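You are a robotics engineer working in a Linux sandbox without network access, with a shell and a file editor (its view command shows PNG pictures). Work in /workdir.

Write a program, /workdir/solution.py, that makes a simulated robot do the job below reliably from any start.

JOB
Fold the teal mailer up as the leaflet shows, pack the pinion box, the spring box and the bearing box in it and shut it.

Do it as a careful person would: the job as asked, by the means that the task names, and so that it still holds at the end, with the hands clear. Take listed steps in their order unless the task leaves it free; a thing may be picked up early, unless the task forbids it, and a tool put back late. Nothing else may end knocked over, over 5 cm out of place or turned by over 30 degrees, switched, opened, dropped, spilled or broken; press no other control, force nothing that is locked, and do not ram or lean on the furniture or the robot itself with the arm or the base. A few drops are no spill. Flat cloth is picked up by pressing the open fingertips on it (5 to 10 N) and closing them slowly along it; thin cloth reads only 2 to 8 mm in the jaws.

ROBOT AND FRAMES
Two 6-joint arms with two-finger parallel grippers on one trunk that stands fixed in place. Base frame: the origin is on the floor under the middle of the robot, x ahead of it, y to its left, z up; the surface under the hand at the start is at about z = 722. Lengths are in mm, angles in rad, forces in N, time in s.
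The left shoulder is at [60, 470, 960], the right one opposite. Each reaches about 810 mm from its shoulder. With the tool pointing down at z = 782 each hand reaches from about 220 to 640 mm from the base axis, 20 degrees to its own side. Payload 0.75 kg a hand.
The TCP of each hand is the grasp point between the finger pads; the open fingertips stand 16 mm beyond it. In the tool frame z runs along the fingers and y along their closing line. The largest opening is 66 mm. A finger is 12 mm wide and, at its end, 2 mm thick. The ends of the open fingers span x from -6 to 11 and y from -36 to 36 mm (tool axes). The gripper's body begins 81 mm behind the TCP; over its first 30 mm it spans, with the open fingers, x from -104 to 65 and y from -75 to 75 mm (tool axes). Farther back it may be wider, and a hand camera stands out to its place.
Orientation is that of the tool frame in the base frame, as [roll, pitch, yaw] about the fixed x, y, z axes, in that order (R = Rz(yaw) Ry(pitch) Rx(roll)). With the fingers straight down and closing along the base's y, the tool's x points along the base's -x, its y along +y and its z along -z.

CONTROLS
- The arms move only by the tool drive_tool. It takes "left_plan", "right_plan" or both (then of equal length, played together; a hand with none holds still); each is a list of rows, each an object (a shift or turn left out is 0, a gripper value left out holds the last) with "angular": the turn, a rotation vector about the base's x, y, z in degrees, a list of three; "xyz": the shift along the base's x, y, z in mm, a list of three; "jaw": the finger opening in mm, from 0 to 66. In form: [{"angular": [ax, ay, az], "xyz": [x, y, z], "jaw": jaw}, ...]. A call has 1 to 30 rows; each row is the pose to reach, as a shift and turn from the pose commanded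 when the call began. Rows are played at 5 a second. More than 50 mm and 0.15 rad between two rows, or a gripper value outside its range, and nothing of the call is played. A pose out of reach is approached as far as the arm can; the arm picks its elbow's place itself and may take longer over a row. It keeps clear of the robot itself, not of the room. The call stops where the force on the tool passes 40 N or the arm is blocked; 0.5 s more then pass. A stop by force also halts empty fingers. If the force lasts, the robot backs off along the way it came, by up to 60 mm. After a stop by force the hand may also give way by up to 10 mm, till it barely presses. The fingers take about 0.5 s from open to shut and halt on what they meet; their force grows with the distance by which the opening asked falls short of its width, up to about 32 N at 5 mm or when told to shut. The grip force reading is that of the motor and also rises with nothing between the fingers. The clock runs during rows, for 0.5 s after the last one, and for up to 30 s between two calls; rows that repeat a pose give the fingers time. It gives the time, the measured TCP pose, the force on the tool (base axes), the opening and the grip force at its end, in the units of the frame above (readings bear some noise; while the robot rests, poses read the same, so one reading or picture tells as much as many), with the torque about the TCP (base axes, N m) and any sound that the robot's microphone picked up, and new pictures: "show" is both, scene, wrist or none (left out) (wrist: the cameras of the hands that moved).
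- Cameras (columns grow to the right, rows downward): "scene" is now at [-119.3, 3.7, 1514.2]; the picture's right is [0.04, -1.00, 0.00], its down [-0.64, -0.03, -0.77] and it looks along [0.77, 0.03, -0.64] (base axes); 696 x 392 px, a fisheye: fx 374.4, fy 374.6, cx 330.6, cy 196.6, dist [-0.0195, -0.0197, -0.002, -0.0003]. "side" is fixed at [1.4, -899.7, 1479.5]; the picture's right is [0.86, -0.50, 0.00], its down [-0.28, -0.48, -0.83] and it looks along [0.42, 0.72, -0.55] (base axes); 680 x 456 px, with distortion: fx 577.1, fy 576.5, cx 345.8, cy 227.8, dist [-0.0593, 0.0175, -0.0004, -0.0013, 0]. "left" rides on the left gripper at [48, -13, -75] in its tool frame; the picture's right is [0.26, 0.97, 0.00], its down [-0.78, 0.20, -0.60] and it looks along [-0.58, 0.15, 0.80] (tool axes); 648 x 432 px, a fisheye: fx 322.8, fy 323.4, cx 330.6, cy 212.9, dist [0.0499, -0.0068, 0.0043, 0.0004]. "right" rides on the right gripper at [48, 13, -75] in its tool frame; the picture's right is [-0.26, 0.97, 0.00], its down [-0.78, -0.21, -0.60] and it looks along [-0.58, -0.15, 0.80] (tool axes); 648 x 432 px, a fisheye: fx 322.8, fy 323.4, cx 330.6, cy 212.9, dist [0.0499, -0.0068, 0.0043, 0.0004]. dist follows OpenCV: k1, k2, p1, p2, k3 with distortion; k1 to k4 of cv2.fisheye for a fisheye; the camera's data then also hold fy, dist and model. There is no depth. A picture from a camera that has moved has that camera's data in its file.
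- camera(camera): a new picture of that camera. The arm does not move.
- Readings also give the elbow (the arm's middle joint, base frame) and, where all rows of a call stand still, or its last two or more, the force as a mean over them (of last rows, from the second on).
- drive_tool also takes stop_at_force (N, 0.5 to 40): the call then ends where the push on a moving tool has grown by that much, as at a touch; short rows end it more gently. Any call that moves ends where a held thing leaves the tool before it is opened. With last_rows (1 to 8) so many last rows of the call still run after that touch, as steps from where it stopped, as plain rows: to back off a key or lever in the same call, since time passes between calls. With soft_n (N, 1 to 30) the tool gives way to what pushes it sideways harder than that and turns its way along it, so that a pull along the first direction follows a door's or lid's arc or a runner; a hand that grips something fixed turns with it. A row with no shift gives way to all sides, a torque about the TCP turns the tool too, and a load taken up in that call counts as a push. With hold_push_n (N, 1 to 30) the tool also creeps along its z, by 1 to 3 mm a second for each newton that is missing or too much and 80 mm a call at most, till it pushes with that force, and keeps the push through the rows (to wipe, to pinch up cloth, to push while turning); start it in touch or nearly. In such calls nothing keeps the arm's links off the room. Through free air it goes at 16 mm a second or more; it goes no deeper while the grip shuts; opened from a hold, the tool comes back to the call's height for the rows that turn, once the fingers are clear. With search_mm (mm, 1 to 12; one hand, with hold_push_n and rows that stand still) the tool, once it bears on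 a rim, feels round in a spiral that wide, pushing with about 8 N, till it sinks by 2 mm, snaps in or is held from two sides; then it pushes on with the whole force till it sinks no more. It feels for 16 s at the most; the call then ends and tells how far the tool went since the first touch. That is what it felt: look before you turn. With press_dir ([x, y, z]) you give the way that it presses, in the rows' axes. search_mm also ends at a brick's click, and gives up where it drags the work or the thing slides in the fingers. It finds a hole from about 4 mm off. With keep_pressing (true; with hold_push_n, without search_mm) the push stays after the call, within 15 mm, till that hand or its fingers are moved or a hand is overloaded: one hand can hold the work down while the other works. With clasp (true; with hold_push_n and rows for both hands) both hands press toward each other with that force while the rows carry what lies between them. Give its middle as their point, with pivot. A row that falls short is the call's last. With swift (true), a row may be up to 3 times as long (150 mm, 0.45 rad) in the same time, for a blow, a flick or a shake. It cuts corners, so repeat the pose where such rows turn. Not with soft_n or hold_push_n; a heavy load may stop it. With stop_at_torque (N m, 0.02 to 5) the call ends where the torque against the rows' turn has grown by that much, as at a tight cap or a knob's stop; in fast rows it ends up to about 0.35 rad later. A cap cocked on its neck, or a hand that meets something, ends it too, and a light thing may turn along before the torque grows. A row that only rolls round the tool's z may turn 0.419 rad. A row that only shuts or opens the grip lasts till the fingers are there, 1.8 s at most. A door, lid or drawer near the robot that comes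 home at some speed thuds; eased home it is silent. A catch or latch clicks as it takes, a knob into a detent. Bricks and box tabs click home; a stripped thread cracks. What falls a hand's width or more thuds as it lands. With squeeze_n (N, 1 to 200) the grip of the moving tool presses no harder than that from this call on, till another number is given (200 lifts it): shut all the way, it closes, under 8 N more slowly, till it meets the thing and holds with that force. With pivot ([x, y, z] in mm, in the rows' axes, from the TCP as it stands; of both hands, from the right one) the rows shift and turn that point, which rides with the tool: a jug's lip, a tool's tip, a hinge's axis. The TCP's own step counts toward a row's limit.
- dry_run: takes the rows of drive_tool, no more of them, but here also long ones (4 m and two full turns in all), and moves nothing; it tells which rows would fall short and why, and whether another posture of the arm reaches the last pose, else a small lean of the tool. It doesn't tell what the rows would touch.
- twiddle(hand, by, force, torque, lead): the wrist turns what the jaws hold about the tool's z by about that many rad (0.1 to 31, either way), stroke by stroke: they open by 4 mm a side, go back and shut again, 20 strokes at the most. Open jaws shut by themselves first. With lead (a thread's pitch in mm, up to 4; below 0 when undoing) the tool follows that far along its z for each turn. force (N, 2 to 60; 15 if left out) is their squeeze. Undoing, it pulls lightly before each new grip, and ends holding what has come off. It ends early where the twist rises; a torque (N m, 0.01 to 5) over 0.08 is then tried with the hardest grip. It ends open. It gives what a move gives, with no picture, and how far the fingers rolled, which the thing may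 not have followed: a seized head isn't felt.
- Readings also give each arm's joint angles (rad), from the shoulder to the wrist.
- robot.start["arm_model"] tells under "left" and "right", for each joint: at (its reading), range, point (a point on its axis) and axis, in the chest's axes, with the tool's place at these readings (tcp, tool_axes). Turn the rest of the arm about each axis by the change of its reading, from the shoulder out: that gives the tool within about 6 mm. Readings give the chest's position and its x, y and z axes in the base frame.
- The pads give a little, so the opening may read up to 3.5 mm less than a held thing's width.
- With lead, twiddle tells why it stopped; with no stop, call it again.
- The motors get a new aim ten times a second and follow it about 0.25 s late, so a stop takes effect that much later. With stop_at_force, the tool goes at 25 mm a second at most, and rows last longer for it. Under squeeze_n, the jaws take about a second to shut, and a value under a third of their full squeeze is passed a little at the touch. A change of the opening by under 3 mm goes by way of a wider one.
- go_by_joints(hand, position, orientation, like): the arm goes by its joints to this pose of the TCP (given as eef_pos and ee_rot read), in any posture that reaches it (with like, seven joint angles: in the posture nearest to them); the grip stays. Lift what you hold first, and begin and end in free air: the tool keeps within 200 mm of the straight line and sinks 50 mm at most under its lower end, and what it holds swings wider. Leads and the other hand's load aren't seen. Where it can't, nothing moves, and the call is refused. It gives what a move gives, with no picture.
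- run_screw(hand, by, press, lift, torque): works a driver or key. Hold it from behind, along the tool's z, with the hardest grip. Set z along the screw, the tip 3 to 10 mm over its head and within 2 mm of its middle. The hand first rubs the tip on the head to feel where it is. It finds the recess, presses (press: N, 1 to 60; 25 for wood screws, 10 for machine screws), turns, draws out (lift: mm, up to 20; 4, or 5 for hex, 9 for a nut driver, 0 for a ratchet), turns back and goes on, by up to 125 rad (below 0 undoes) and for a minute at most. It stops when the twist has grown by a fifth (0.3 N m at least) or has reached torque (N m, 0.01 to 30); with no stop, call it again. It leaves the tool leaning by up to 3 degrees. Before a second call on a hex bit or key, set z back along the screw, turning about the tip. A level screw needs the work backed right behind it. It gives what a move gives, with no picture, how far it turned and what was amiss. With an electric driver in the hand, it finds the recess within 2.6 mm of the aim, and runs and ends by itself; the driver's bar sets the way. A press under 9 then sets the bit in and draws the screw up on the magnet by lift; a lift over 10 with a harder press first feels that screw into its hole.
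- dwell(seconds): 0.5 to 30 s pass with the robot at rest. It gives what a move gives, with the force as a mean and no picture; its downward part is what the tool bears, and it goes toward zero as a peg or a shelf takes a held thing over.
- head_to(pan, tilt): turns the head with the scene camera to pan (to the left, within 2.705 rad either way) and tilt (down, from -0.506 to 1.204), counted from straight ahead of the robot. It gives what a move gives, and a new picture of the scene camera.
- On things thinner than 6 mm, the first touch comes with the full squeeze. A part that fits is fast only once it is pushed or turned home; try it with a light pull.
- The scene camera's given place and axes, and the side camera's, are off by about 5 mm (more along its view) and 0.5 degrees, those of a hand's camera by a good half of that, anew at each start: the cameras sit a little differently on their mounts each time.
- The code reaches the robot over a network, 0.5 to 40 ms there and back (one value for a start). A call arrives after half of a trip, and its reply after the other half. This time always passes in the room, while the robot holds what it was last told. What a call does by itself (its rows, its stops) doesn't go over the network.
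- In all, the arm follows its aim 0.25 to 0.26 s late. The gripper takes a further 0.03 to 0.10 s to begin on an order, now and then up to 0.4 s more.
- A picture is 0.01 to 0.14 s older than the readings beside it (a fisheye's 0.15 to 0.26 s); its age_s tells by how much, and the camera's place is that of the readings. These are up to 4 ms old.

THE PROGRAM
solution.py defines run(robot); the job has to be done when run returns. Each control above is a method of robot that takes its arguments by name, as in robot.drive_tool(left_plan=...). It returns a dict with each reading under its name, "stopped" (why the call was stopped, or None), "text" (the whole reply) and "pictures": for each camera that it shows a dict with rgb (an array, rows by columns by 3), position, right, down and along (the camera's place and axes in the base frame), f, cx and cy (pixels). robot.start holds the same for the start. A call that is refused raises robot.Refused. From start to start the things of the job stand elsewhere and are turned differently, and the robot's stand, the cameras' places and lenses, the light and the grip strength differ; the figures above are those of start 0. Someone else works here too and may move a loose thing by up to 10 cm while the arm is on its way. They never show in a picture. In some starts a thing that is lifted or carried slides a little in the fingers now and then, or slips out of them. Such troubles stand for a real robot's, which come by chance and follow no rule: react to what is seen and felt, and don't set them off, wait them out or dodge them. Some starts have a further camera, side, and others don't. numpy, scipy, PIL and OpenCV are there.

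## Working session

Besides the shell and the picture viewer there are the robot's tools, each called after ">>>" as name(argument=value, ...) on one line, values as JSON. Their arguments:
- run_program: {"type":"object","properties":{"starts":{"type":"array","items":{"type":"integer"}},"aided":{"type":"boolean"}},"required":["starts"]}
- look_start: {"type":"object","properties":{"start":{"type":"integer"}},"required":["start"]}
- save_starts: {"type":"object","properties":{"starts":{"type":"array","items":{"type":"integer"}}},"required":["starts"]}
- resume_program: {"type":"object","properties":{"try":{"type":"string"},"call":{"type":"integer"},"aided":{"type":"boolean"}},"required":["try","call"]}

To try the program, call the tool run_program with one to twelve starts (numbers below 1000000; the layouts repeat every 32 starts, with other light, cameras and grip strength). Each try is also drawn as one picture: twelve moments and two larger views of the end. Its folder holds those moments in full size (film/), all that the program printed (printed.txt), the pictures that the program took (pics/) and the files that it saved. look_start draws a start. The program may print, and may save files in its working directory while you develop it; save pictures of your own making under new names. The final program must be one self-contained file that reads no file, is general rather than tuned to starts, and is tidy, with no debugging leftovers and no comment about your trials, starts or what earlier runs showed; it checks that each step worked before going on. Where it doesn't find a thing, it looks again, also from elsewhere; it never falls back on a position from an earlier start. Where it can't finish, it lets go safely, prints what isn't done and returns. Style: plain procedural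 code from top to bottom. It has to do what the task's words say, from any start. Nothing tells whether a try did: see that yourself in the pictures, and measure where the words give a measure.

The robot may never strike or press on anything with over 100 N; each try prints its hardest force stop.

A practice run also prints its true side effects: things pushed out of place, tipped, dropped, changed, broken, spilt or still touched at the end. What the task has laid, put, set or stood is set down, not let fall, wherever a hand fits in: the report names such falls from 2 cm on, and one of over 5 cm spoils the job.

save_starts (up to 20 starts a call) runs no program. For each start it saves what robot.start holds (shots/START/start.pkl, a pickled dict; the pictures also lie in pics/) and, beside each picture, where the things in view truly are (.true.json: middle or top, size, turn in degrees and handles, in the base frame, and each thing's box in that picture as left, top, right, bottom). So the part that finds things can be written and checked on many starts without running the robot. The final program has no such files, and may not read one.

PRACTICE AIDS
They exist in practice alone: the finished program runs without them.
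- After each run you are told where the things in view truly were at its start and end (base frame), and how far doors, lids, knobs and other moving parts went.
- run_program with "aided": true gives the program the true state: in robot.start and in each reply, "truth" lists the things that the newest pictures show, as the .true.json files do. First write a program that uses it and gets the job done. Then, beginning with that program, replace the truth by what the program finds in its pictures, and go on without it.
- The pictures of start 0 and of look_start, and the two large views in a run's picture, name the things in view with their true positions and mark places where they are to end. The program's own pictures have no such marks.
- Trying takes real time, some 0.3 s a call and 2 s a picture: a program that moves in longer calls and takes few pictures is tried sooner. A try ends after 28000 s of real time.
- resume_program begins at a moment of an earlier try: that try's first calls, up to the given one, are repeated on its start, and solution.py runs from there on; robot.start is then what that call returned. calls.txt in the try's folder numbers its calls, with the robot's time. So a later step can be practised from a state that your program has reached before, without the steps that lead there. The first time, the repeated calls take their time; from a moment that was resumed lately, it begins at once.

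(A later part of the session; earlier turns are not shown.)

View /tmp/m.png

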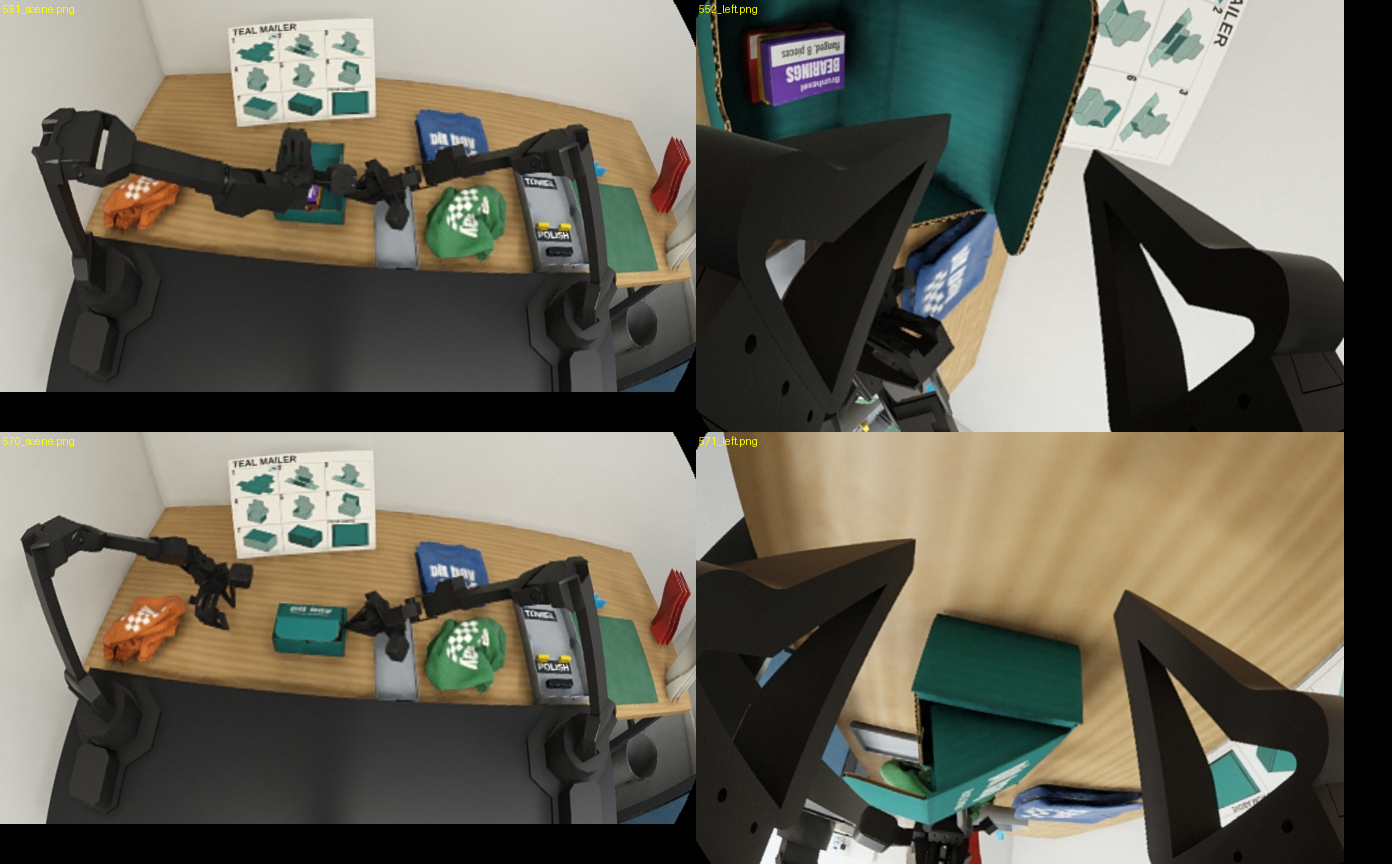

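```bash
cd /workdir; cat dev/find.py dev/model.py dev/drv.py dev/devsol.py
```

```text
from see import *

# ---------------------------------------------------------------- looking
CALIBRATION = {"place": [10, 10, 3], "scene": [5] * 3 + [0.009] * 3}
for hand in HANDS:
    CALIBRATION.update({(hand, "offset"): [0.01] * 3 + [0.02] * 2 + [0.05], (hand, "mount"): [0.3] * 3 + [0.004] * 3})
LATCHED, PACKED = set(), set()


def pictures(robot, *cameras):
    take_readings(robot.dwell(seconds=0.5))
    return [view_of(name, robot.camera(camera=name)["pictures"][name]) for name in cameras]


def support(view, reach=4):
    """How well a picture bears out the model: its edges, and the teal that it covers (in cm2) less all else."""
    points, _, pixels, normal, gain = visible_edges(view)
    if not len(points):
        return 0.0
    limit = np.clip(reach * np.linalg.norm(gain, axis=1), 1.5, 45)
    offset, state = find_edges(view, pixels, normal, limit)
    shadow, pose = np.zeros(view["votes"].shape, np.uint8), camera_pose(view)
    for index, (R, t) in enumerate(zip(*placed_panels())):
        rim = EDGES[EDGES[:, 4] == index, :2] @ R[:, :2].T + 1.5 * R[:, 2] + t
        cv2.fillPoly(shadow, [np.int32(project(view, rim, pose) * 16)], 1, shift=4)
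    covered = view["votes"][shadow > 0].sum() * (np.linalg.norm(pose[0] - BOX["at"] - 60 * Z) / view["f"] / 10) ** 2
    return np.where(state > 0, 1 - np.minimum(1, (offset / limit) ** 2), 0.3 * state).sum() + covered


def locate(views, changed):
    """Fits the mailer to new pictures; changed gives the range to search for each hinge that was worked on.
    Gives the share of the model's edge points that were found."""
    steady = ~np.any([np.zeros(len(PANELS), bool)] + [CARRIES[name] for name in changed], axis=0)
    loose = {name: [3] for name in HINGES if name not in LATCHED}
    fit(views, {"place": [10, 10, 5]}, (14, 8, 5), steady)
    for name, (low, high) in changed.items():
        scores = []
        for angle in np.arange(low, high + 1, 2.5 if name in ("back", "lid") else 5.0):
            BOX["angles"][name] = angle
            scores.append((sum(support(view) for view in views), angle))
        BOX["angles"][name], loose[name] = max(scores)[1], [6]
    found, missed = fit(views, {"place": [4, 4, 2], **loose}, (6, 4, 2.5, 2)).sum(1)
    return found / max(found + missed, 60)


def look(robot, *hands, changed={}):
    """Brings the mailer's place and angles up to date. If it isn't as expected, the whole table is searched, then every hinge."""
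    before = BOX["at"], BOX["yaw"], dict(BOX["angles"])
    for attempt in range(3):
        views = pictures(robot, "scene", *hands)
        if attempt:
            BOX["angles"].update(before[2])
            search_mailer(views[0], before[1] + np.arange(-60, 61, 6))
        if attempt == 2:
            changed = {name: (-45, 105) for name in HINGES if name not in LATCHED}
        share = locate(views, changed)
        seen(robot, views, before, changed, share)
        if share > 0.5:
            return
        robot.dwell(seconds=3)
    raise Trouble("the mailer is not to be made out")


def seen(*a): pass


# ---------------------------------------------------------------- the small boxes
SIZES = {"pinion box": (62, 44), "spring box": (56, 40), "bearing box": (50, 36)}
HEIGHT, TRAY_FLOOR = 16, 726.0


def tint(colour, name):
    """Two maps: high on the red, yellow or purple of the box of that name, and high on white."""
    red, green, blue = np.moveaxis(colour, -1, 0)
    level = {"pinion box": red - np.maximum(green, blue) - np.abs(green - blue), "spring box": np.minimum(red, green) - blue,
             "bearing box": 1.4 * (np.minimum(1.5 * red, blue) - green)}[name]
    return np.dstack([np.maximum(level / (colour.max(-1) + 20), 0), colour.min(-1) / 255])


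def part_match(view, name, top, poses):
    """For each x, y, yaw: how far the box's coloured faces and the white band on its top stand out."""
    half, eye = np.array(SIZES[name]) / 2, camera_pose(view)[0]
    along, across = np.linspace(-1, 1, 7) * (half[0] - 3), np.linspace(-1, 1, 5) * (half[1] - 3)
    face = [(u, v * half[1]) for u in along for v in (0.85, 0.4, -0.1)]
    band = [(u, v * half[1]) for u in along for v in (-0.4, -0.8)]
    rim = np.array([(u, s * half[1], 0, s) for u in along for s in (1, -1)] + [(s * half[0], v, s, 0) for v in across for s in (1, -1)])
    c, s = np.cos(rad(poses[:, 2])), np.sin(rad(poses[:, 2]))
    turn = np.stack([np.c_[c, s], np.c_[-s, c]], 1)
    edge, out = poses[:, None, :2] + rim[:, :2] @ turn, rim[:, 2:] @ turn
    near = ((eye[:2] - edge) * out).sum(-1) > 0

    def level(xy, z):
        return sample(view, project(view, np.concatenate([xy, np.broadcast_to(z, xy.shape[:2])[..., None]], -1))).mean(1)

    face, band = [level(poses[:, None, :2] + np.array(points) @ turn, top) for points in (face, band)]
    within, around = level(edge - 1.5 * out, top - 0.8 * HEIGHT * near), level(edge + 2.5 * out, top - HEIGHT * near)
    colour = 0.5 * face[:, 0] + 0.7 * within[:, 0] - around[:, 0] - 0.2 * band[:, 0]
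    return colour + np.minimum(0.5 * (band[:, 1] - around[:, 1]), colour)


def find_part(view, name, floor=TRAY_FLOOR, middle=(430, -40), span=620):
    """The best match for a box in one picture: its score, and x, y and the yaw of its length."""
    view, top, size = dict(view, colour=tint(view["colour"], name)), floor + HEIGHT, int(span / 3)
    plan = from_above(view, top, middle, size, 3.0)[..., 0]
    spots, results = cv2.GaussianBlur(plan, (0, 0), 4) - cv2.GaussianBlur(plan, (0, 0), 12), []
    for _ in range(3):
        spot = cv2.minMaxLoc(spots)[3]
        cv2.circle(spots, spot, 14, -1, -1)
        pose = np.r_[np.array(middle) + (np.array(spot) - size // 2) * 3.0, 0]
        for step, turn, count in ((4, 15, 12), (1.4, 4, 4), (0.4, 1.2, 4)):
            poses = pose + np.mgrid[-4:5, -4:5, -count:count + 1].reshape(3, -1).T * [step, step, turn]
            scores = part_match(view, name, top, poses)
            pose = poses[scores.argmax()]
        results.append((scores.max(), pose))
    return max(results, key=lambda result: result[0])
from core import *

# ---------------------------------------------------------------- the mailer
# Its frame: x toward the lid, y to the left of that, the origin on the table under the middle of the base.
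X, Y, Z = np.eye(3)
HINGES = {"front": ("base", -X, 51.5), "back": ("base", X, 51.5), "lid": ("back", X, 112.5), "tuck": ("lid", X, 212)}
SIDES = {"left": 1, "right": -1}
for side, out in (("left", Y), ("right", -Y)):
    HINGES.update({side + " front ear": ("front", out, 79.5), side + " back ear": ("back", out, 79.5),
                   side + " wing": ("lid", out, 72.5), side + " outer": ("base", out, 83.3),
                   side + " top": (side + " outer", out, 144.5), side + " inner": (side + " top", out, 151.5)})


def panel_frame(name, angles):
    """Turn and shift that take a panel from the flat blank to its folded place."""
    if name == "base":
        return np.eye(3), np.zeros(3)
    parent, out, distance = HINGES[name]
    R0, t0 = panel_frame(parent, angles)
    R, at = rotmat(np.cross(out, Z) * rad(angles.get(name, 0))), out * distance + 1.5 * Z
    return R0 @ R, t0 + R0 @ (at - R @ at)


def axes_from(along, closing):
    return np.column_stack([np.cross(closing, along), closing, along])
"""dev driver: runs main.STEPS with logging, marks, truth comparison"""
import pickle, os, time, traceback
import core, see, find, job, main
from main import *
np.set_printoptions(suppress=True,precision=1,linewidth=200)
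G={'n':0,'true':{},'gauge':np.zeros(3),'pics':{}}; OPT={'override':False}
NAMES={'front wall':'front','back wall':'back','lid':'lid','tuck flap':'tuck'}
for sd in SIDES: NAMES.update({sd+' front ear':sd+' front ear',sd+' back ear':sd+' back ear',sd+' lid wing':sd+' wing',sd+' outer wall':sd+' outer',sd+' wall top':sd+' top',sd+' inner wall':sd+' inner'})
def short(n): return ''.join(w[0] for w in n.split()).upper() if ' ' in n else n
def absorb(r):
    fresh={}
    for t in r.get('truth',[]) or []:
        k=t['name'].replace('teal mailer ','')
        if 'now' in t and k in NAMES: fresh[NAMES[k]]=t['now']
        elif t['name']=='teal mailer': fresh['pose']=np.array([*t['centre'][:2],t['yaw']+90.]); fresh['tilt']=t['tilt']
        elif t['name'] in SIZES: fresh[t['name']]=(t['centre'],t['yaw'],t['tilt'])
    G['true'].update(fresh); G['fresh']=fresh; G.setdefault('stamp',{}).update({k:G['n'] for k in fresh})
class Spy:
    def __init__(s,robot): s.rb=robot; s.start=robot.start; s.last=robot.start; s.Refused=robot.Refused
    def __getattr__(s,k):
        def f(**kw):
            r=getattr(s.rb,k)(**kw); G['n']+=1; s.last=r; absorb(r); G['clock']=r.get('clock',G.get('clock'))
            for c,p in (r.get('pictures') or {}).items(): p['call']=G['n']
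            open('texts.txt','a').write('#### %d %s\n%s\n'%(G['n'],k,r['text'].split('truth')[0][:2500]))
            for l in r['text'].split('\n'):
                if k not in('camera','head_to') and l and not l.startswith(('left_','right_','clock','chest','head pan','truth','left joints','right joints','stops so')): print('   NOTE',G['n'],l[:170])
            return r
        return f
def pose_error():
    e=np.r_[BOX['at'][:2],BOX['yaw']]-G['true']['pose']-G['gauge']; e[2]=(e[2]+180)%360-180; return e
def moved():
    T=G['true']; L=G.setdefault('said',{}); out=[]
    for k in HINGES:
        if k in T and abs(T[k]-L.get(k,0))>=3: out.append('%s=%.0f'%(short(k),T[k])); L[k]=T[k]
    return ' '.join(out)
def say(r,t,h='right'):
    e=''
    if 'pose' in G.get('fresh',{}):
        e=-pose_error(); e[:2]=BOX['axes'][:2,:2].T@e[:2]; e='box(%.0f,%.0f,%.0f)'%tuple(e)+(' tilt%d'%G['true']['tilt'] if G['true']['tilt']>1 else '')
    print('  ',G['n'],t,np.round(tip_now(h)).astype(int),'F',np.round(BOX['axes'].T@ARM[h]['force']).astype(int),'j%.0f'%ARM[h]['width'],moved(),e,flush=True)
def slim(views): return [{k:(np.zeros(6) if k=='wobble' else v) for k,v in w.items() if k not in('colour','hidden','votes')} for w in views]
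def seen(r,views,before,changed,share):
    T={k:v for k,v in G['true'].items() if G['stamp'][k]>=G['n']-len(views)}
    if 'pose' in G['true'] and 'side' in r.start['pictures'] and any(k not in T for k in [*changed,'pose']):
        r.camera(camera='side'); T.update(G['fresh'])
    A=BOX['angles']; o='  %d look %s (%.0f,%.0f,%.0f) s%.2f'%(G['n'],''.join(v['name'][0] for v in views),*BOX['at'][:2],BOX['yaw'],share)
    pickle.dump(dict(views=slim(views),before=before,changed=changed,true=dict(T),old=dict(G['true']),gauge=G['gauge'],arm=ARM,head=HEAD,latched=LATCHED,hold=BOX.get('hold'),after=(BOX['at'],BOX['yaw'],A)),open('look%03d.pkl'%G['n'],'wb'))
    if 'pose' not in T: print(o,' '.join('%s=%.0f'%(short(k),A[k]) for k in A if k in changed or abs(A[k]-before[2][k])>5),flush=True); return
    e=pose_error(); bad={k:A[k]-T[k] for k in HINGES if k in T and k not in LATCHED and abs(A[k]-T[k])>5}
    print(o,'err',e,' '.join('%s=%.0f/%.0f'%(short(k),A[k],T.get(k,np.nan)) for k in A if k in changed or k in bad),'|',moved(),flush=True)
    if OPT['override']:
        if np.linalg.norm(e[:2])>6 or abs(e[2])>3: print('   OVERRIDE pose'); set_frame(BOX['at'][:2]-e[:2],BOX['yaw']-e[2])
        for k in HINGES:
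            if k in T and k not in LATCHED and (k in bad or k in changed): A[k]=T[k]
def spotted(r,name,score,pose):
    T=G['true'].get(name); print('  %d spotted %s %.2f'%(G['n'],name,score),pose,T)
def calibrated(r,views,share):
    pickle.dump(dict(views=slim(views),true=dict(G['true']),start={k:v for k,v in r.start.items() if k!='pictures'}),open('calib.pkl','wb'))
    if 'pose' in G['true']: G['gauge']=np.zeros(3); G['gauge']=pose_error()
    print('  calibrated',len(views),share,BOX['at'],'%.1f'%BOX['yaw'],'gauge',G['gauge'])
    for h in HANDS: print('   ',h,np.degrees(ARM[h]['offset']),ARM[h]['mount']*[1,1,1,57,57,57])
_trim=core.trim
def trim(r,hands,*a,**k):
    m0=[hand_pose(h,'goal')[0]-hand_pose(h)[0] for h in hands]; _trim(r,hands,*a,**k)
    for h,m in zip(hands,m0):
        if np.linalg.norm(m)>8 or np.linalg.norm(hand_pose(h,'goal')[0]-hand_pose(h)[0])>2.5: print('   trim',h,m,'->',hand_pose(h,'goal')[0]-hand_pose(h)[0])
for m in (find,job,main):
    for k in ('say','seen','spotted','calibrated','trim'): setattr(m,k,globals()[k])
STATE=dict(ARM=ARM,BOX=BOX,HEAD=HEAD,ROOM=ROOM,LATCHED=LATCHED,PACKED=PACKED,G=G)
def mark(name): pickle.dump(STATE,open('%s.pkl'%name,'wb')); print('MARK',name,'call',G['n'],'t=%.0f'%(G.get('clock') or 0),flush=True)
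def restore(path):
    for k,v in pickle.load(open('/workdir/runs/%s.pkl'%path,'rb')).items(): STATE[k].clear(); STATE[k].update(v)
    for h in HANDS: ARM[h].setdefault('lag',LAG.copy())
def drive(robot,first=0,last=99,resume=None,override=False):
    import sys; out=sys.stdout; sys.stdout=open('log.txt','w')
    r=Spy(robot); OPT['override']=override; t0=time.time()
    if resume: restore(resume)
    else: begin(r); absorb(robot.start)
    for i,(what,step,*args) in list(enumerate(main.STEPS))[first:last+1]:
        print('==',i,what,flush=True)
        try: ok=main.carry_out(r,what,step,*args)
        except Exception as e:
            print('TROUBLE',repr(e),'at',' < '.join('%s:%d'%(f.name,f.lineno) for f in traceback.extract_tb(e.__traceback__)[::-1][:6])); ok=False
        if not ok: print('TROUBLE gave up'); r.camera(camera='scene'); print(moved()); break
        mark('m%d'%i)
    sys.stdout.close(); sys.stdout=out; L=open('log.txt').read().split('\n')
    print('\n'.join([l[:110] for l in L if l.startswith(('Trying','TROUBLE','Trouble','While'))][-4:]+[l for l in L if l.startswith('MARK')][-1:]))
    print('real %.0f s, cpu %.0f s'%(time.time()-t0,time.process_time())); return r
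def from_look(robot,run,mark_name,n,after=True):
    """state at a look of an earlier run (resume_program at that call)"""
    restore('%s/%s'%(run,mark_name)); L=pickle.load(open('/workdir/runs/%s/look%03d.pkl'%(run,n),'rb'))
    for h in HANDS: ARM[h].clear(); ARM[h].update({'lag':LAG.copy(),**L['arm'][h]})
    set_frame(L['after'][0],L['after'][1]); BOX['angles'].update(L['after'][2]); LATCHED.update(L['latched']); G['n']=n; G['true'].update(L['old']); G['said']=dict(G['true'])
    if 'hold' in L and L['hold']: BOX['hold']=L['hold']
    return Spy(robot)
import sys; sys.path.insert(0,'/workdir/dev')
import drv
def run(robot): drv.drive(robot, override=False)
```

```bash
cd /workdir; cp dev/devsol.py solution.py
grep -h -A14 "^== 17" runs/070_start*/log.txt runs/074_start*/log.txt | grep -E "corner \(66|corner \(73|lid \(|tuck 75" | cut -c1-120 | head -90
```

```text
   528 tuck 75 [-10  16 124] F [-9  9  3] j62 back=91 lid=39 tuck=80 box(-5,1,-0)
   532 corner (66, 115, 26, 64) [-19  14  90] F [ 5 -8  0] j38 lid=57 box(-5,1,-0)
   533 corner (73, 110, 22, 66) [-23  14  82] F [ 4 -3  5] j37 lid=66 box(-5,1,-0)
   534 lid (72, 66, 15, 60, 2) [-34  16  78] F [-2  5  3] j61 tuck=104 box(-5,1,-0)
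   535 lid (80, 70, 5, 66, 3) [-47  17  71] F [-4  7  3] j66 lid=80 tuck=98 box(-5,1,-0)
   536 lid (90, 74, 0, 66, 4) [-53  17  62] F [-5  8  5] j66 lid=91 tuck=88 box(-5,1,-0)
   537 lid (92, 74, 0, 66, 10) [-52  17  62] F [ 0  0 17] j65  box(-5,1,-0)
   553 tuck 75 [-10  16 123] F [-9  9  2] j62 back=91 lid=41 tuck=79 box(-2,-1,0)
   560 corner (66, 115, 26, 64) [-18  15  86] F [ 8 -8 -1] j38 lid=59 box(-3,-0,1)
   561 corner (73, 110, 22, 66) [-22  16  77] F [ 4 -3  6] j36 lid=68 box(-3,-0,1)
   562 lid (72, 66, 15, 60, 2) [-34  17  75] F [-1  5  3] j61 tuck=102 box(-3,-0,1)
   542 tuck 75 [-13  15 123] F [-10   9   2] j62 back=91 lid=42 tuck=73 box(-1,-0,0)
   547 corner (66, 115, 26, 64) [-21  13  86] F [ 3 -8  2] j36 lid=61 tuck=123 box(-1,-0,0)
   549 corner (73, 110, 22, 66) [-23  13  80] F [ 6 -8  0] j36 lid=67 box(-1,-0,0)
   550 lid (72, 66, 15, 60, 2) [-35  16  78] F [ 1  0 -2] j61 tuck=104 box(-1,-0,0)
   551 lid (80, 70, 5, 66, 3) [-46  17  71] F [-5  7  3] j66 lid=81 tuck=97 box(-1,-0,0)
   529 tuck 75 [-10  14 125] F [-9 10  3] j62 back=91 lid=42 tuck=74 box(-2,-1,-1)
   535 corner (66, 115, 26, 64) [-20  12  86] F [  8 -10   0] j37 lid=61 box(-3,0,-1)
   550 tuck 75 [-14  16 120] F [-10   8   2] j62 back=91 lid=42 tuck=77 box(-0,-0,1)
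   555 corner (66, 115, 26, 64) [-21  13  88] F [ 5 -7  0] j37 lid=60 box(-0,-0,1)
   580 tuck 75 [-12  15 124] F [-10   9   4] j62 back=91 lid=39 tuck=79 box(-5,1,-0)
   585 corner (66, 115, 26, 64) [-21  12  82] F [ 6 -9  0] j37 lid=66 box(-5,1,-0)
   586 corner (73, 110, 22, 66) [-21  13  76] F [2 0 5] j36 lid=70 tuck=131 box(-6,2,-0)
   587 lid (72, 66, 15, 60, 2) [-35  15  73] F [-2  5  2] j60 tuck=101 box(-6,2,-0)
   588 lid (80, 70, 5, 66, 3) [-48  16  67] F [-6  7  3] j66 lid=84 tuck=94 box(-6,2,-0)
   589 lid (90, 74, 0, 66, 4) [-51  16  61] F [-5  9 10] j66 lid=91 tuck=88 box(-6,2,-0)
   540 tuck 75 [-12  15 123] F [-9  9  2] j62 back=91 lid=41 tuck=77 box(0,-2,0)
   546 corner (66, 115, 26, 64) [-20  13  88] F [ 6 -9  0] j35 lid=59 box(-1,-2,0)
   548 corner (73, 110, 22, 66) [-24  15  80] F [ 6 -8 -2] j34 lid=68 box(-1,-2,0)
   549 lid (72, 66, 15, 60, 2) [-34  17  79] F [ 2  1 -3] j60 tuck=105 box(-1,-2,0)
   525 tuck 75 [-12  15 123] F [-9  9  3] j62 back=91 lid=41 tuck=79 box(-3,1,-1)
   532 corner (66, 115, 26, 64) [-21  12  88] F [ 3 -7  1] j35 lid=62 box(-2,1,-2)
   534 corner (73, 110, 22, 66) [-25  14  79] F [ 5 -9 -1] j35 lid=71 tuck=119 box(-2,-0,-2)
```

>>> run_program(starts=[25], aided=true)

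```text
start 25: the program ran to its end; ended at 997 s after 555 calls; force stops 0; side effects: none; picture: runs/076_start25/film.png
truly, at the start (base frame, mm): teal mailer middle [399.0, 196.0, 723.0], turned -96.0 degrees; pinion box middle [271.0, -113.0, 734.0], turned -87.0 degrees; teal mailer inside top [403.0, 196.0, 725.0], turned -96.0 degrees; spring box middle [351.0, -110.0, 734.0], turned -87.0 degrees; bearing box middle [429.0, -106.0, 734.0], turned -87.0 degrees; order tray middle [351.0, -110.0, 728.0], turned -87.0 degrees; teal mailer right inner wall middle [380.0, 16.0, 723.0], turned to -0.0 degrees (shut 90.0, open 0.0); teal mailer right wall top middle [384.0, 49.0, 723.0], turned to -0.0 degrees (shut 90.0, open 0.0); teal mailer right front ear middle [308.0, 103.0, 723.0], turned to -0.0 degrees (shut 90.0, open 0.0); teal mailer left outer wall middle [411.0, 310.0, 723.0], turned to -0.0 degrees (shut 90.0, open 0.0); teal mailer right outer wall middle [387.0, 83.0, 723.0], turned to -0.0 degrees (shut 90.0, open 0.0); teal mailer left wall top middle [414.0, 343.0, 723.0], turned to -0.0 degrees (shut 90.0, open 0.0); teal mailer left front ear middle [330.0, 307.0, 723.0], turned to -0.0 degrees (shut 90.0, open 0.0); teal mailer left back ear middle [490.0, 290.0, 723.0], turned to 0.0 degrees (shut 90.0, open 0.0); teal mailer front wall middle [318.0, 205.0, 723.0], turned to 0.0 degrees (shut 90.0, open 0.0); teal mailer left inner wall middle [418.0, 376.0, 723.0], turned to -0.0 degrees (shut 90.0, open 0.0)
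truly, at the end (base frame, mm): teal mailer middle [387.0, 97.0, 724.0], turned -89.0 degrees; pinion box middle [394.0, 97.0, 733.0], turned -180.0 degrees; spring box middle [390.0, 97.0, 749.0], turned -180.0 degrees; bearing box middle [389.0, 98.0, 765.0], turned -180.0 degrees; teal mailer left wall top middle [385.0, 177.0, 784.0], turned to 93.4 degrees (shut 90.0, open 0.0); green club t-shirt middle [367.0, -294.0, 748.0], its own corners (two of the hem, then the upper outer ends) [[473.0, -345.0, 724.0], [379.0, -250.0, 724.0], [376.0, -281.0, 728.0], [411.0, -383.0, 723.0]], the middle of its top edge [301.0, -278.0, 726.0], 22% lying open; teal mailer left outer wall middle [385.0, 180.0, 754.0], turned to 89.6 degrees (shut 90.0, open 0.0); teal mailer left lid wing middle [387.0, 167.0, 760.0], turned to 94.6 degrees (shut 90.0, open 0.0); teal mailer left inner wall middle [385.0, 173.0, 754.0], turned to 85.9 degrees (shut 90.0, open 0.0); teal mailer lid middle [387.0, 97.0, 782.0], turned to 91.3 degrees (shut 90.0, open 0.0); order tray middle [349.0, -109.0, 728.0], turned -88.0 degrees; teal mailer front wall middle [335.0, 96.0, 754.0], turned to 89.1 degrees (shut 90.0, open 0.0); teal mailer tuck flap middle [338.0, 96.0, 753.0], turned to 88.3 degrees (shut 90.0, open 0.0); teal mailer back wall middle [437.0, 98.0, 754.0], turned to 91.3 degrees (shut 90.0, open 0.0); teal mailer right wall top middle [388.0, 17.0, 784.0], turned to 94.9 degrees (shut 90.0, open 0.0); teal mailer right lid wing middle [389.0, 27.0, 760.0], turned to 96.1 degrees (shut 90.0, open 0.0)
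truly, parts that move: teal mailer right inner wall turns from 90 (shut) to 0 (open) degrees: -0 at the start, -0 to 110.3 on the way, 84.4 at the end; teal mailer right wall top turns from 90 (shut) to 0 (open) degrees: -0 at the start, -0 to 99.1 on the way, 94.9 at the end; teal mailer right front ear turns from 90 (shut) to 0 (open) degrees: -0 at the start, -70.7 to 155.1 on the way, 90 at the end; teal mailer left outer wall turns from 90 (shut) to 0 (open) degrees: -0 at the start, -0.2 to 90.9 on the way, 89.6 at the end; teal mailer right outer wall turns from 90 (shut) to 0 (open) degrees: -0 at the start, -0.2 to 90.4 on the way, 89.6 at the end; teal mailer left wall top turns from 90 (shut) to 0 (open) degrees: -0 at the start, -0 to 98.8 on the way, 93.4 at the end; teal mailer left front ear turns from 90 (shut) to 0 (open) degrees: -0 at the start, -70.7 to 153.9 on the way, 89.4 at the end; teal mailer left back ear turns from 90 (shut) to 0 (open) degrees: 0 at the start, -60.6 to 151.3 on the way, 89.4 at the end
MARK m17 call 555 t=997
real 1879 s, cpu 42 s
```

```bash
uptime; cd /workdir; sed -n '/^== 15/,$p' runs/076_start25/log.txt | cut -c1-150; ps aux --sort=-%cpu | head -5
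```

```text
 11:28:38 up 15:30,  0 users,  load average: 0.04, 0.02, 0.00
== 15 the right wing
  479 look sl (387,98,0) s0.79 err [ 0.6 -0.3 -0.2]  | 
  485 look sr (387,97,0) s0.84 err [ 0.3 -1.4 -0.2]  | 
   489 wing 150 [ 53 -43 117] F [-9 -9  3] j30 RW=141 box(-0,1,0)
   490 wing pinched [ 56 -40 116] F [ -8 -11   4] j15 back=87 RW=161 box(-0,1,0)
  496 look sr (388,99,1) s0.90 err [ 0.8 -0.1  0.3] back=85/87 RW=96/96 | RW=96
MARK m15 call 499 t=872
== 16 the left wing
  504 look sr (386,100,1) s0.82 err [-1.   0.4  0.3]  | 
  510 look sl (387,100,0) s0.84 err [-0.3 -0.1  0. ]  | 
   512 wing 150 [ 49  43 114] F [-7  4  3] j30 lid=-2 LW=142 box(-1,1,1)
   513 wing pinched [ 51  41 114] F [-7  6  4] j15 lid=2 LW=162 box(-1,1,1)
  519 look sl (387,101,1) s0.88 err [ 0.8  0.1 -0.2] back=85/86 LW=98/97 | LW=97
MARK m16 call 519 t=918
== 17 shutting the lid
  523 look sl (386,101,1) s0.81 err [-0.2  0.  -0.7]  | 
   527 tuck held [ 57  15 173] F [ 5 -4  0] j2  box(0,-0,1)
   528 tuck bent [ 75  15 161] F [-4  7  7] j2 lid=-10 tuck=96 box(0,-0,1)
  532 look sl (388,100,2) s0.88 err [ 2.3 -0.3  0.4] tuck=48/48 | lid=2 tuck=48
   535 tuck 75 [-14  15 121] F [-7  7  2] j62 back=91 lid=44 tuck=75 box(-2,0,-0)
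   536 corner (49, 96, 28, 54) [-14  13 103] F [-7  6  4] j54 lid=48 tuck=99 box(-2,0,-0)
   537 corner (53, 108, 28, 60) [-17  13  99] F [ 6 -8 -1] j43 lid=52 tuck=111 box(-2,0,-0)
   538 corner (58, 115, 28, 62) [-19  13  93] F [ 5 -8 -1] j37 lid=56 tuck=121 box(-2,0,-0)
   539 corner (66, 115, 26, 64) [-19  13  87] F [ 5 -6  0] j35 lid=61 tuck=126 box(-2,0,-0)
   NOTE 540 stopped in row 2 (left hand): the held thing left the tool; the commanded pose is now the measured one
   541 corner (73, 110, 22, 66) [-22  13  81] F [ 4 -4  2] j35 lid=67 box(-2,0,-0)
   542 lid (72, 66, 15, 60, 2) [-37  17  76] F [ 1  1 -2] j61 lid=70 tuck=104 box(-2,0,-0)
   543 lid (80, 70, 5, 66, 3) [-48  17  71] F [-4  6  4] j66 lid=81 tuck=98 box(-2,0,-0)
   544 lid (90, 74, 0, 66, 4) [-54  17  62] F [-4  6  5] j66 front=89 lid=91 tuck=88 box(-2,0,-0)
   545 lid (92, 74, 0, 66, 10) [-53  17  62] F [-1  2 14] j66  box(-2,0,-0)
  551 look sl (386,100,1) s0.73 err [ 0.4  0.7 -0.2] lid=87/91 tuck=95/88 | 
MARK m17 call 555 t=997
USER       PID %CPU %MEM    VSZ   RSS TTY      STAT START   TIME COMMAND
root         1  0.3  0.3  66716 14188 ?        S<Ll Dec22   3:14 /process_api --firecracker-init --addr 0.0.0.0:2024 --max-ws-buffer-size 32768 --block-local-connections --log-vsock-port 5002 --control-vsock-port 5001 --listen-vsock-port 2024 --tcp-readiness-only --auth-required
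root     11267  0.2  0.0      0     0 ?        I    09:22   0:19 [kdamond.0]
root     11557  0.0  0.0      0     0 ?        I    10:24   0:00 [kworker/1:0-events]
```

```bash
cd /workdir; for s in 18 16; do echo ---- $s; sed -n '/^== 5/,$p' runs/074_start$s/log.txt | cut -c1-150 | grep -v NOTE | head -52; done; echo; grep -h -E "upright|die|down" runs/074_start{20,1,5,12,15,17,19,22}/log.txt runs/076*/log.txt | cut -c1-120
```

```text
---- 18
== 5 the left ears
  228 look sr (391,108,-0) s0.91 err [-0.   1.6 -0. ]  | 
   238 ear over [28 54 22] F [-7  6  6] j0 LBE=143 box(0,-1,0)
  245 look sl (391,108,0) s0.87 err [0.3 0.9 0.1] back=82/83 LBE=84/87 | LBE=87
   250 ear over [-29  54  21] F [ 7 -1 -5] j0 front=78 LFE=149 box(-0,-1,-0)
  255 look sl (391,108,0) s0.85 err [-0.1  1.2  0.2] front=79/78 LFE=89/90 | LFE=90
MARK m5 call 255 t=398
== 6 the left wall
   258 scooped [-13 166  59] F [ 8  0 -7] j66 LO=11 LT=5 LI=17 box(0,-1,-0)
   260 curled [-13  11  81] F [-8  5  4] j66 LFE=94 LO=91 LT=68 LI=38 box(0,-1,-0)
  267 look sl (391,107,0) s0.83 err [0.  0.  0.3] LO=45/nan | LFE=90 LI=15
   269 front squared [-54  19  44] F [-9 10  5] j0 front=93 LO=46 LT=32 box(-0,-0,-0)
   271 back squared [ 60  21 197] F [ 11 -11   1] j0 front=89 back=93 box(-0,-0,-0)
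  276 look sl (391,107,0) s0.84 err [0.  0.2 0.4] front=87/89 back=91/92 LFE=85/90 LBE=83/88 | 
   279 upright [-9 96 83] F [-6  7  2] j66 LO=86 LT=40 box(-0,-0,-0)
   280 die [-10  69  57] F [-5  7  4] j60 LBE=90 LO=90 LT=67 LI=31 box(-0,-0,-0)
   281 down [-8 71 22] F [-1  4  5] j30 LT=73 LI=82 box(-0,-0,-0)
   284 pinched [-12  82  18] F [ 6 -6 -1] j8 LT=69 LI=111 box(-0,-0,-0)
   285 dragged [-10  81  16] F [-10  11  24] j9  box(-0,-0,-0)
   287 pinched [-11  81  16] F [ 8 -9 -1] j8  box(-0,-1,-0)
   288 dragged [-10  81  10] F [-6  6 14] j9  box(-0,-0,-0)
   290 pinched [-12  82  16] F [ 5 -7 -3] j8 LT=66 box(-0,-1,-0)
   291 dragged [-9 81 11] F [-6  6 13] j9  box(-0,-0,-0)
  298 look sl (392,107,0) s0.71 err [ 0.8 -0.1  0.3] LO=49/nan | LO=56 LT=39 LI=68
  302 look sl (392,107,0) s0.83 err [ 0.5 -0.3  0.2] LT=33/nan LI=81/nan | 
Trying again: the side flap is curled too far to be rolled
  306 look sl (392,107,0) s0.83 err [ 0.4 -0.5  0.3] LO=51/nan | 
Trying again: the side flap is curled too far to be rolled
  310 look sl (392,106,0) s0.82 err [ 0.6 -0.5  0.3] LO=51/nan | 
Trouble with the left wall: the side wall does not latch
  319 look slr (390,108,0) s0.84 err [-1.   1.4  0.2] LT=33/39 LI=80/68 | LO=51
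Trying again: the side flap is curled too far to be rolled
  322 look sl (392,106,0) s0.83 err [ 0.4 -0.6  0.2] LO=51/51 LT=33/39 LI=79/68 | 
Trying again: the side flap is curled too far to be rolled
  325 look sl (391,106,0) s0.84 err [ 0.3 -0.7  0.2] LO=51/51 LT=33/39 LI=79/68 | 
Trying again: the side flap is curled too far to be rolled
  328 look sl (391,106,0) s0.83 err [ 0.3 -0.8  0.2] LO=51/51 LT=33/39 LI=79/68 | 
Trouble with the left wall: the side wall does not latch
TROUBLE gave up

---- 16
== 5 the left ears
  239 look sr (389,154,-3) s0.94 err [ 0.7  0.9 -0.6]  | 
   250 ear over [27 53 21] F [-7  4  5] j0 LBE=149 box(0,0,1)
  257 look sl (389,156,-2) s0.90 err [-0.4  1.  -0.1] back=83/84 LBE=87/90 | LBE=90
   261 ear over [-27  57  25] F [ 7  0 -7] j0 front=79 LFE=142 box(0,-1,0)
  267 look sl (388,157,-2) s0.89 err [-0.8  1.7 -0.1] front=79/79 LFE=84/nan | 
MARK m5 call 267 t=416
== 6 the left wall
   272 scooped [-12 164  62] F [ 8  1 -7] j66 LFE=86 LO=12 LT=5 LI=18 box(1,-2,0)
   274 curled [-13   9  83] F [-9  2  4] j66 LFE=90 LO=90 LT=57 LI=47 box(1,-2,0)
  281 look sl (389,156,-2) s0.87 err [-0.3  1.5  0. ] LO=46/nan | LFE=86 LI=21
   283 front squared [-54  18  45] F [-9  8  5] j0 front=93 LO=45 LT=26 box(0,-1,-0)
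   285 back squared [ 61  18 200] F [12 -8  0] j0 back=93 box(0,-1,-0)
  290 look sl (388,156,-2) s0.90 err [-1.   1.6 -0. ] front=86/91 back=90/93 | 
   293 upright [-11  96  80] F [-7  6  3] j66 front=90 LFE=89 LO=89 LT=34 LI=24 box(1,-2,0)
   294 die [-11  69  55] F [-5  6  4] j60 LT=62 LI=40 box(1,-2,0)
   295 down [-10  70  21] F [-4  5  7] j31 LT=72 LI=82 box(1,-2,0)
   297 pinched [-10  81  20] F [10 -6 -3] j9 LT=69 LI=111 box(1,-2,0)
   298 dragged [-8 80 12] F [-7  4 15] j9  box(1,-2,0)
   300 pinched [-13  81  17] F [ 7 -7 -5] j8 LT=65 LI=115 box(1,-2,0)
   301 dragged [-11  81  12] F [-8  6 16] j9  box(1,-2,0)
   303 pinched [-13  80  19] F [ 7 -6 -2] j8  box(1,-2,0)
   304 dragged [-10  81  11] F [-9  5 15] j9  box(1,-2,0)
  311 look sl (389,156,-2) s0.71 err [-0.2  1.  -0.1] LO=49/nan | LFE=86 LO=53 LT=40 LI=68
  315 look sl (389,156,-2) s0.87 err [-0.5  0.8 -0.2] LT=37/nan LI=77/nan | 
Trying again: the side flap is curled too far to be rolled
  319 look sl (389,156,-2) s0.86 err [-0.4  0.8 -0.2] LO=49/nan | 
Trying again: the side flap is curled too far to be rolled
  323 look sl (389,155,-2) s0.87 err [-0.3  0.7 -0.2] LO=49/nan | 
Trouble with the left wall: the side wall does not latch
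  332 look slr (388,156,-2) s0.86 err [-1.3  1.2 -0.2] LI=76/68 | 
Trying again: the side flap is curled too far to be rolled
  335 look sl (389,155,-2) s0.87 err [-0.5  0.6 -0.1] LO=49/52 LI=75/68 | 
Trying again: the side flap is curled too far to be rolled
  338 look sl (388,155,-2) s0.87 err [-0.6  0.6 -0.2] LO=49/52 LI=75/68 | 
Trying again: the side flap is curled too far to be rolled
  341 look sl (388,155,-2) s0.87 err [-0.6  0.5 -0.2] LO=49/52 LI=75/68 | 
Trouble with the left wall: the side wall does not latch
TROUBLE gave up


   263 upright [-13  97  78] F [-6  5  3] j66 LFE=89 LO=87 LT=35 LI=25 box(-2,-3,0)
   264 die [-13  70  53] F [-5  5  4] j59 LBE=90 LO=90 LT=64 LI=41 box(-2,-3,0)
   265 down [-12  71  17] F [-5  4 10] j25 LT=93 LI=68 box(-2,-4,0)
   358 upright [-10 -95  78] F [ 9 -7  3] j66 RO=86 RT=46 box(4,3,-0)
   359 die [-12 -68  53] F [ 9 -6  4] j60 RO=90 RT=76 RI=27 box(4,3,-0)
   360 down [-12 -68  18] F [ 8 -7  6] j31 RT=99 RI=56 box(4,3,-0)
   381 upright [ -9 -93  79] F [ 9 -5  2] j66  box(3,2,0)
   382 die [-12 -68  52] F [10 -7  2] j60  box(3,2,0)
   383 down [-11 -70  16] F [ 9 -7  4] j31  box(3,2,0)
   260 upright [-11  95  80] F [-5  6  1] j66 LFE=89 LBE=89 LO=86 LT=42 box(-2,-1,-0)
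   261 die [-12  68  56] F [-5  6  4] j60 LO=90 LT=67 LI=33 box(-2,-1,-0)
   262 down [-11  68  20] F [-5  5  6] j30 LT=99 LI=55 box(-2,-1,-0)
   352 upright [-12 -96  79] F [ 6 -6  2] j66 RO=86 RT=42 box(2,1,-0)
   353 die [-14 -67  53] F [ 8 -7  4] j60 RO=90 RT=76 RI=26 box(2,1,-0)
   354 down [-15 -68  19] F [ 6 -5  6] j32 RT=99 RI=55 box(2,1,-0)
   249 upright [-9 98 80] F [-4  6  3] j66 LBE=89 LO=86 LT=40 box(-0,-1,-0)
   250 die [-9 70 55] F [-4  6  4] j60 LO=90 LT=68 LI=34 box(-0,-1,-0)
   251 down [-7 68 19] F [-3  2  4] j32 LT=98 LI=55 box(-0,-1,-0)
   341 upright [-13 -96  79] F [ 7 -5  2] j65 RO=85 RT=46 RI=19 box(1,2,-1)
   342 die [-13 -69  53] F [ 8 -4  4] j60 RO=90 RT=77 RI=28 box(1,2,-1)
   343 down [-14 -68  19] F [ 8 -5  6] j31 RT=99 RI=56 box(1,2,-1)
   293 upright [-10  97  82] F [-6  7  2] j66 LO=88 LT=36 box(0,2,-1)
   294 die [-10  70  58] F [-4  7  4] j60 LT=63 LI=34 box(0,2,-1)
   295 down [-9 72 22] F [-4  5  5] j31 LT=93 LI=60 box(0,2,-1)
   385 upright [-13 -97  82] F [ 8 -5  1] j66 RO=82 RT=46 box(-1,1,-0)
   386 die [-15 -70  57] F [ 9 -6  3] j60 RO=90 RT=73 RI=25 box(-1,1,-0)
   387 down [-16 -69  24] F [ 4 -3  8] j31 RT=99 RI=52 box(-1,1,-0)
   254 upright [-11  95  81] F [-6  8  2] j65 LFE=89 LO=88 LT=41 box(0,-0,0)
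   255 die [-12  67  57] F [-4  6  4] j60 LT=71 LI=28 box(0,-0,0)
   256 down [-11  69  23] F [-2  7  7] j32 LT=99 LI=52 box(0,-0,0)
   346 upright [-11 -94  78] F [ 8 -6  1] j66 RT=45 box(-1,1,-0)
   347 die [-12 -66  54] F [ 9 -7  3] j60 RBE=90 RT=78 RI=23 box(-1,1,-0)
   348 down [-13 -68  19] F [ 9 -8  6] j31 RT=99 RI=55 box(-1,1,-0)
   250 upright [-12  97  79] F [-5  7  2] j66 LO=88 LT=36 LI=22 box(0,-0,-0)
   251 die [-13  71  54] F [-4  7  4] j60 LT=65 LI=38 box(0,-0,-0)
   252 down [-12  71  17] F [-6  7  6] j30 LT=99 LI=57 box(0,-0,-0)
   343 upright [ -8 -96  81] F [ 7 -6  2] j66 RO=84 RT=46 box(-0,1,0)
   344 die [ -9 -69  56] F [ 9 -6  3] j60 RO=90 RT=75 RI=24 box(-0,1,0)
   345 down [-10 -68  22] F [ 3 -2  7] j31 RT=99 RI=53 box(-0,1,0)
   262 upright [-8 92 82] F [-4  7  2] j66 LO=90 LT=38 box(1,1,0)
   263 die [-7 66 57] F [-4  6  4] j60 LT=69 LI=30 box(1,1,0)
   265 down [-12  71  20] F [1 0 5] j29 LT=98 LI=57 box(1,0,0)
   366 upright [-13 -92  77] F [ 7 -6  3] j66 RT=48 box(-1,0,0)
   367 die [-13 -66  52] F [ 7 -7  4] j60 RT=78 RI=26 box(-1,0,0)
   368 down [-16 -68  18] F [-1 -2  7] j32 RT=99 RI=55 box(-1,1,0)
   274 upright [-12  96  78] F [-6  9  2] j66 LO=90 LT=37 box(1,1,0)
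   275 die [-12  70  54] F [-5  8  4] j60 LT=66 LI=37 box(1,1,0)
   276 down [-11  72  19] F [-5  9  7] j31 LT=99 LI=55 box(1,1,0)
   364 upright [-12 -98  80] F [ 9 -6  4] j66 RO=84 RT=48 box(-1,1,1)
   365 die [-13 -70  55] F [10 -6  3] j60 RO=90 RT=78 RI=22 box(-1,1,1)
   366 down [-14 -70  21] F [ 7 -7  6] j31 RT=99 RI=54 box(-1,1,1)
   254 upright [-11  95  79] F [-5  6  2] j66 LO=87 LT=43 box(0,-0,-0)
   255 die [-10  67  56] F [-4  6  5] j60 LT=70 LI=31 box(0,-0,-0)
   256 down [-9 69 19] F [-4  6  6] j31 LO=90 LT=99 LI=55 box(0,-0,-0)
   351 upright [-11 -96  81] F [ 8 -6  3] j66 RO=86 RT=45 box(1,1,-0)
   352 die [-13 -67  55] F [ 8 -7  3] j60 RO=90 RT=77 RI=24 box(1,1,-0)
   353 down [-14 -69  21] F [ 6 -5  6] j31 RT=99 RI=54 box(1,1,-0)
```

```bash
cd /workdir; cat runs/075_start25/pics/571_left.json; echo; cat runs/075_start25/pics/570_scene.json; echo; sed -n '/^== 1 /,/^== 4/p' runs/074_start16/log.txt | cut -c1-150; ls runs/074_start16/pics | head -70 | tr '\n' ' '
```

```text
{"position": [357.9, 354.6, 871.5], "right": [0.9559, 0.2865, -0.0644], "down": [0.2272, -0.5829, 0.7801], "along": [0.1859, -0.7604, -0.6222], "f": 322.8, "cx": 330.6, "cy": 212.9, "fy": 323.4, "dist": [0.0499, -0.0068, 0.0043, 0.0004], "model": "fisheye", "age_s": 0.229}
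{"position": [-132.9, 7.1, 1493.5], "right": [0.0967, -0.9953, 0.0], "down": [-0.8089, -0.0786, -0.5827], "along": [0.58, 0.0564, -0.8127], "f": 374.4, "cx": 330.6, "cy": 196.6, "fy": 374.6, "dist": [-0.0195, -0.0197, -0.002, -0.0003], "model": "fisheye", "age_s": 0.224}
== 1 laying the blank out
  54 look sl (288,115,-1) s0.96 err [ 0.3 -0.7  0.3]  | 
   58 clamped [78 99  3] F [-1  3 22] j58  box(-0,1,-0)
   59 rolled [78 94 21] F [-2  6 16] j47 LBE=49 box(-0,-0,-0)
  64 look sl (289,109,-1) s0.94 err [ 1.3 -0.2  0.2] LBE=20/21 | LBE=21
  68 look sl (289,109,-1) s0.95 err [1.2 0.  0. ]  | 
   71 ear held [ 82 103   5] F [-3  2  3] j53  box(-0,-0,-0)
   72 carried [ 79 102   9] F [ 4 -8 -7] j53  box(-8,2,-3)
  77 look slr (321,145,17) s0.93 err [-0.2  0.9 -0.8]  | 
MARK m1 call 77 t=113
== 2 the back wall
  81 look sl (321,145,17) s0.91 err [-0.1  1.4 -0.8]  | 
   86 clamped [ 30 179   3] F [-3  7 24] j61  box(-0,-1,1)
   87 rolled [ 30 174  21] F [-2  6 18] j59 LT=5 LI=32 box(-0,-1,1)
  92 look sl (322,139,16) s0.97 err [ 0.3  1.3 -0.5] LI=10/10 | LT=-0 LI=10
  96 look sr (324,139,16) s0.92 err [ 2.1  0.8 -0.5]  | 
  102 look sl (324,138,17) s0.93 err [ 1.5  0.3 -0.3]  | 
   108 ear held [ 80 104   4] F [-3  2  4] j53  box(-1,0,0)
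   109 lifted [ 68 105  27] F [ 1 -3  3] j53 back=50 box(-1,0,0)
   111 ear flat [ 63 119   6] F [-5  5  8] j0 back=10 LBE=-1 box(-1,-0,0)
  116 look sl (324,138,16) s0.95 err [ 1.   0.3 -0.5] back=11/nan LBE=10/9 | LBE=9
  120 look sl (324,138,17) s0.93 err [ 0.8  0.1 -0.3]  | 
   126 clamped [76 99  3] F [-5  7 22] j55 back=-0 box(-1,0,0)
   127 rolled [76 96 18] F [-4  5 19] j47 LBE=51 box(-1,0,0)
  132 look sl (325,138,16) s0.92 err [1.5 0.2 0.3] LBE=22/22 | back=6 LBE=22
  136 look sl (325,138,16) s0.91 err [ 1.5  0.2 -0.1]  | 
   140 ear held [ 82 104   5] F [-2  0  3] j53  box(0,-1,-1)
   141 lifted [ 68 105  27] F [ 2 -1  4] j53 back=56 box(-1,-0,0)
   143 ear flat [ 63 115   6] F [-3  4  6] j0 back=16 LBE=-2 box(0,-1,-1)
  148 look sl (326,138,15) s0.95 err [ 1.   0.8 -0.1] back=15/nan LBE=10/9 | LBE=9
   150 up [  0  42 109] F [ 4 -1  5] j0 lid=8 box(1,-2,-2)
   152 crease 10 140 [25 24 39] F [4 1 4] j0 back=137 lid=1 LBE=-5 RBE=-5 box(2,-1,-2)
   153 crease 16 140 [23 26 37] F [4 1 7] j0 LBE=-12 RBE=-11 RW=-6 box(1,-1,-2)
   154 crease 21 140 [22 27 35] F [ 8 -3  9] j0 back=143 LBE=-19 RBE=-16 RW=-10 box(1,-1,-1)
   155 crease 25 140 [21 28 33] F [ 9 -3 10] j0 lid=-3 LBE=-24 RBE=-22 RW=-13 box(1,-1,-1)
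   156 crease 28 141 [19 29 31] F [ 9 -2 12] j0 back=147 LBE=-28 RBE=-28 RW=-16 box(-0,-1,-1)
   157 crease 30 143 [18 30 29] F [ 9 -3 14] j0 LBE=-35 RBE=-34 RW=-20 box(-0,-1,-1)
   158 crease 30 150 [16 30 25] F [11 -7 17] j0 back=155 lid=-13 LBE=-57 RBE=-57 RW=-24 box(-0,-1,-1)
   159 crease 32 154 [14 30 22] F [ 9 -4 21] j0 back=158 lid=-18 LBE=-62 RBE=-67 box(-1,-0,0)
   160 crease 32 154 [14 30 22] F [ 8 -2 28] j0  box(-1,-0,0)
  168 look slr (323,137,15) s0.91 err [-0.3  0.1 -0.4] back=93/93 LBE=-31/-32 RBE=-33/nan RW=-11/-11 | back=93 lid=-4 LBE=-32 RBE=-35 RW=-11
MARK m2 call 168 t=245
== 3 moving the mailer up
  172 look sl (323,136,15) s0.90 err [-0.1 -0.4 -0.4]  | 
   174 tuck held [ 52  34 194] F [-4  8  0] j2  box(1,0,0)
  181 look slr (380,154,-0) s0.93 err [-0.6  1.1 -0. ]  | back=89
MARK m3 call 181 t=262
== 4 the front wall
000_left.json 000_left.png 000_right.json 000_right.png 000_scene.json 000_scene.png 000_side.json 000_side.png 002_scene.json 002_scene.png 004_scene.json 004_scene.png 007_left.json 007_left.png 011_left.json 011_left.png 015_left.json 015_left.png 019_left.json 019_left.png 023_left.json 023_left.png 027_left.json 027_left.png 031_left.json 031_left.png 036_right.json 036_right.png 040_right.json 040_right.png 044_right.json 044_right.png 048_right.json 048_right.png 052_right.json 052_right.png 055_scene.json 055_scene.png 057_scene.json 057_scene.png 059_scene.json 059_scene.png 061_scene.json 061_scene.png 064_scene.json 064_scene.png 065_left.json 065_left.png 075_scene.json 075_scene.png 076_left.json 076_left.png 079_scene.json 079_scene.png 080_left.json 080_left.png 088_scene.json 088_scene.png 089_left.json 089_left.png 090_right.json 090_right.png 093_scene.json 093_scene.png 094_left.json 094_left.png 105_scene.json 105_scene.png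 106_left.json 106_left.png 
```

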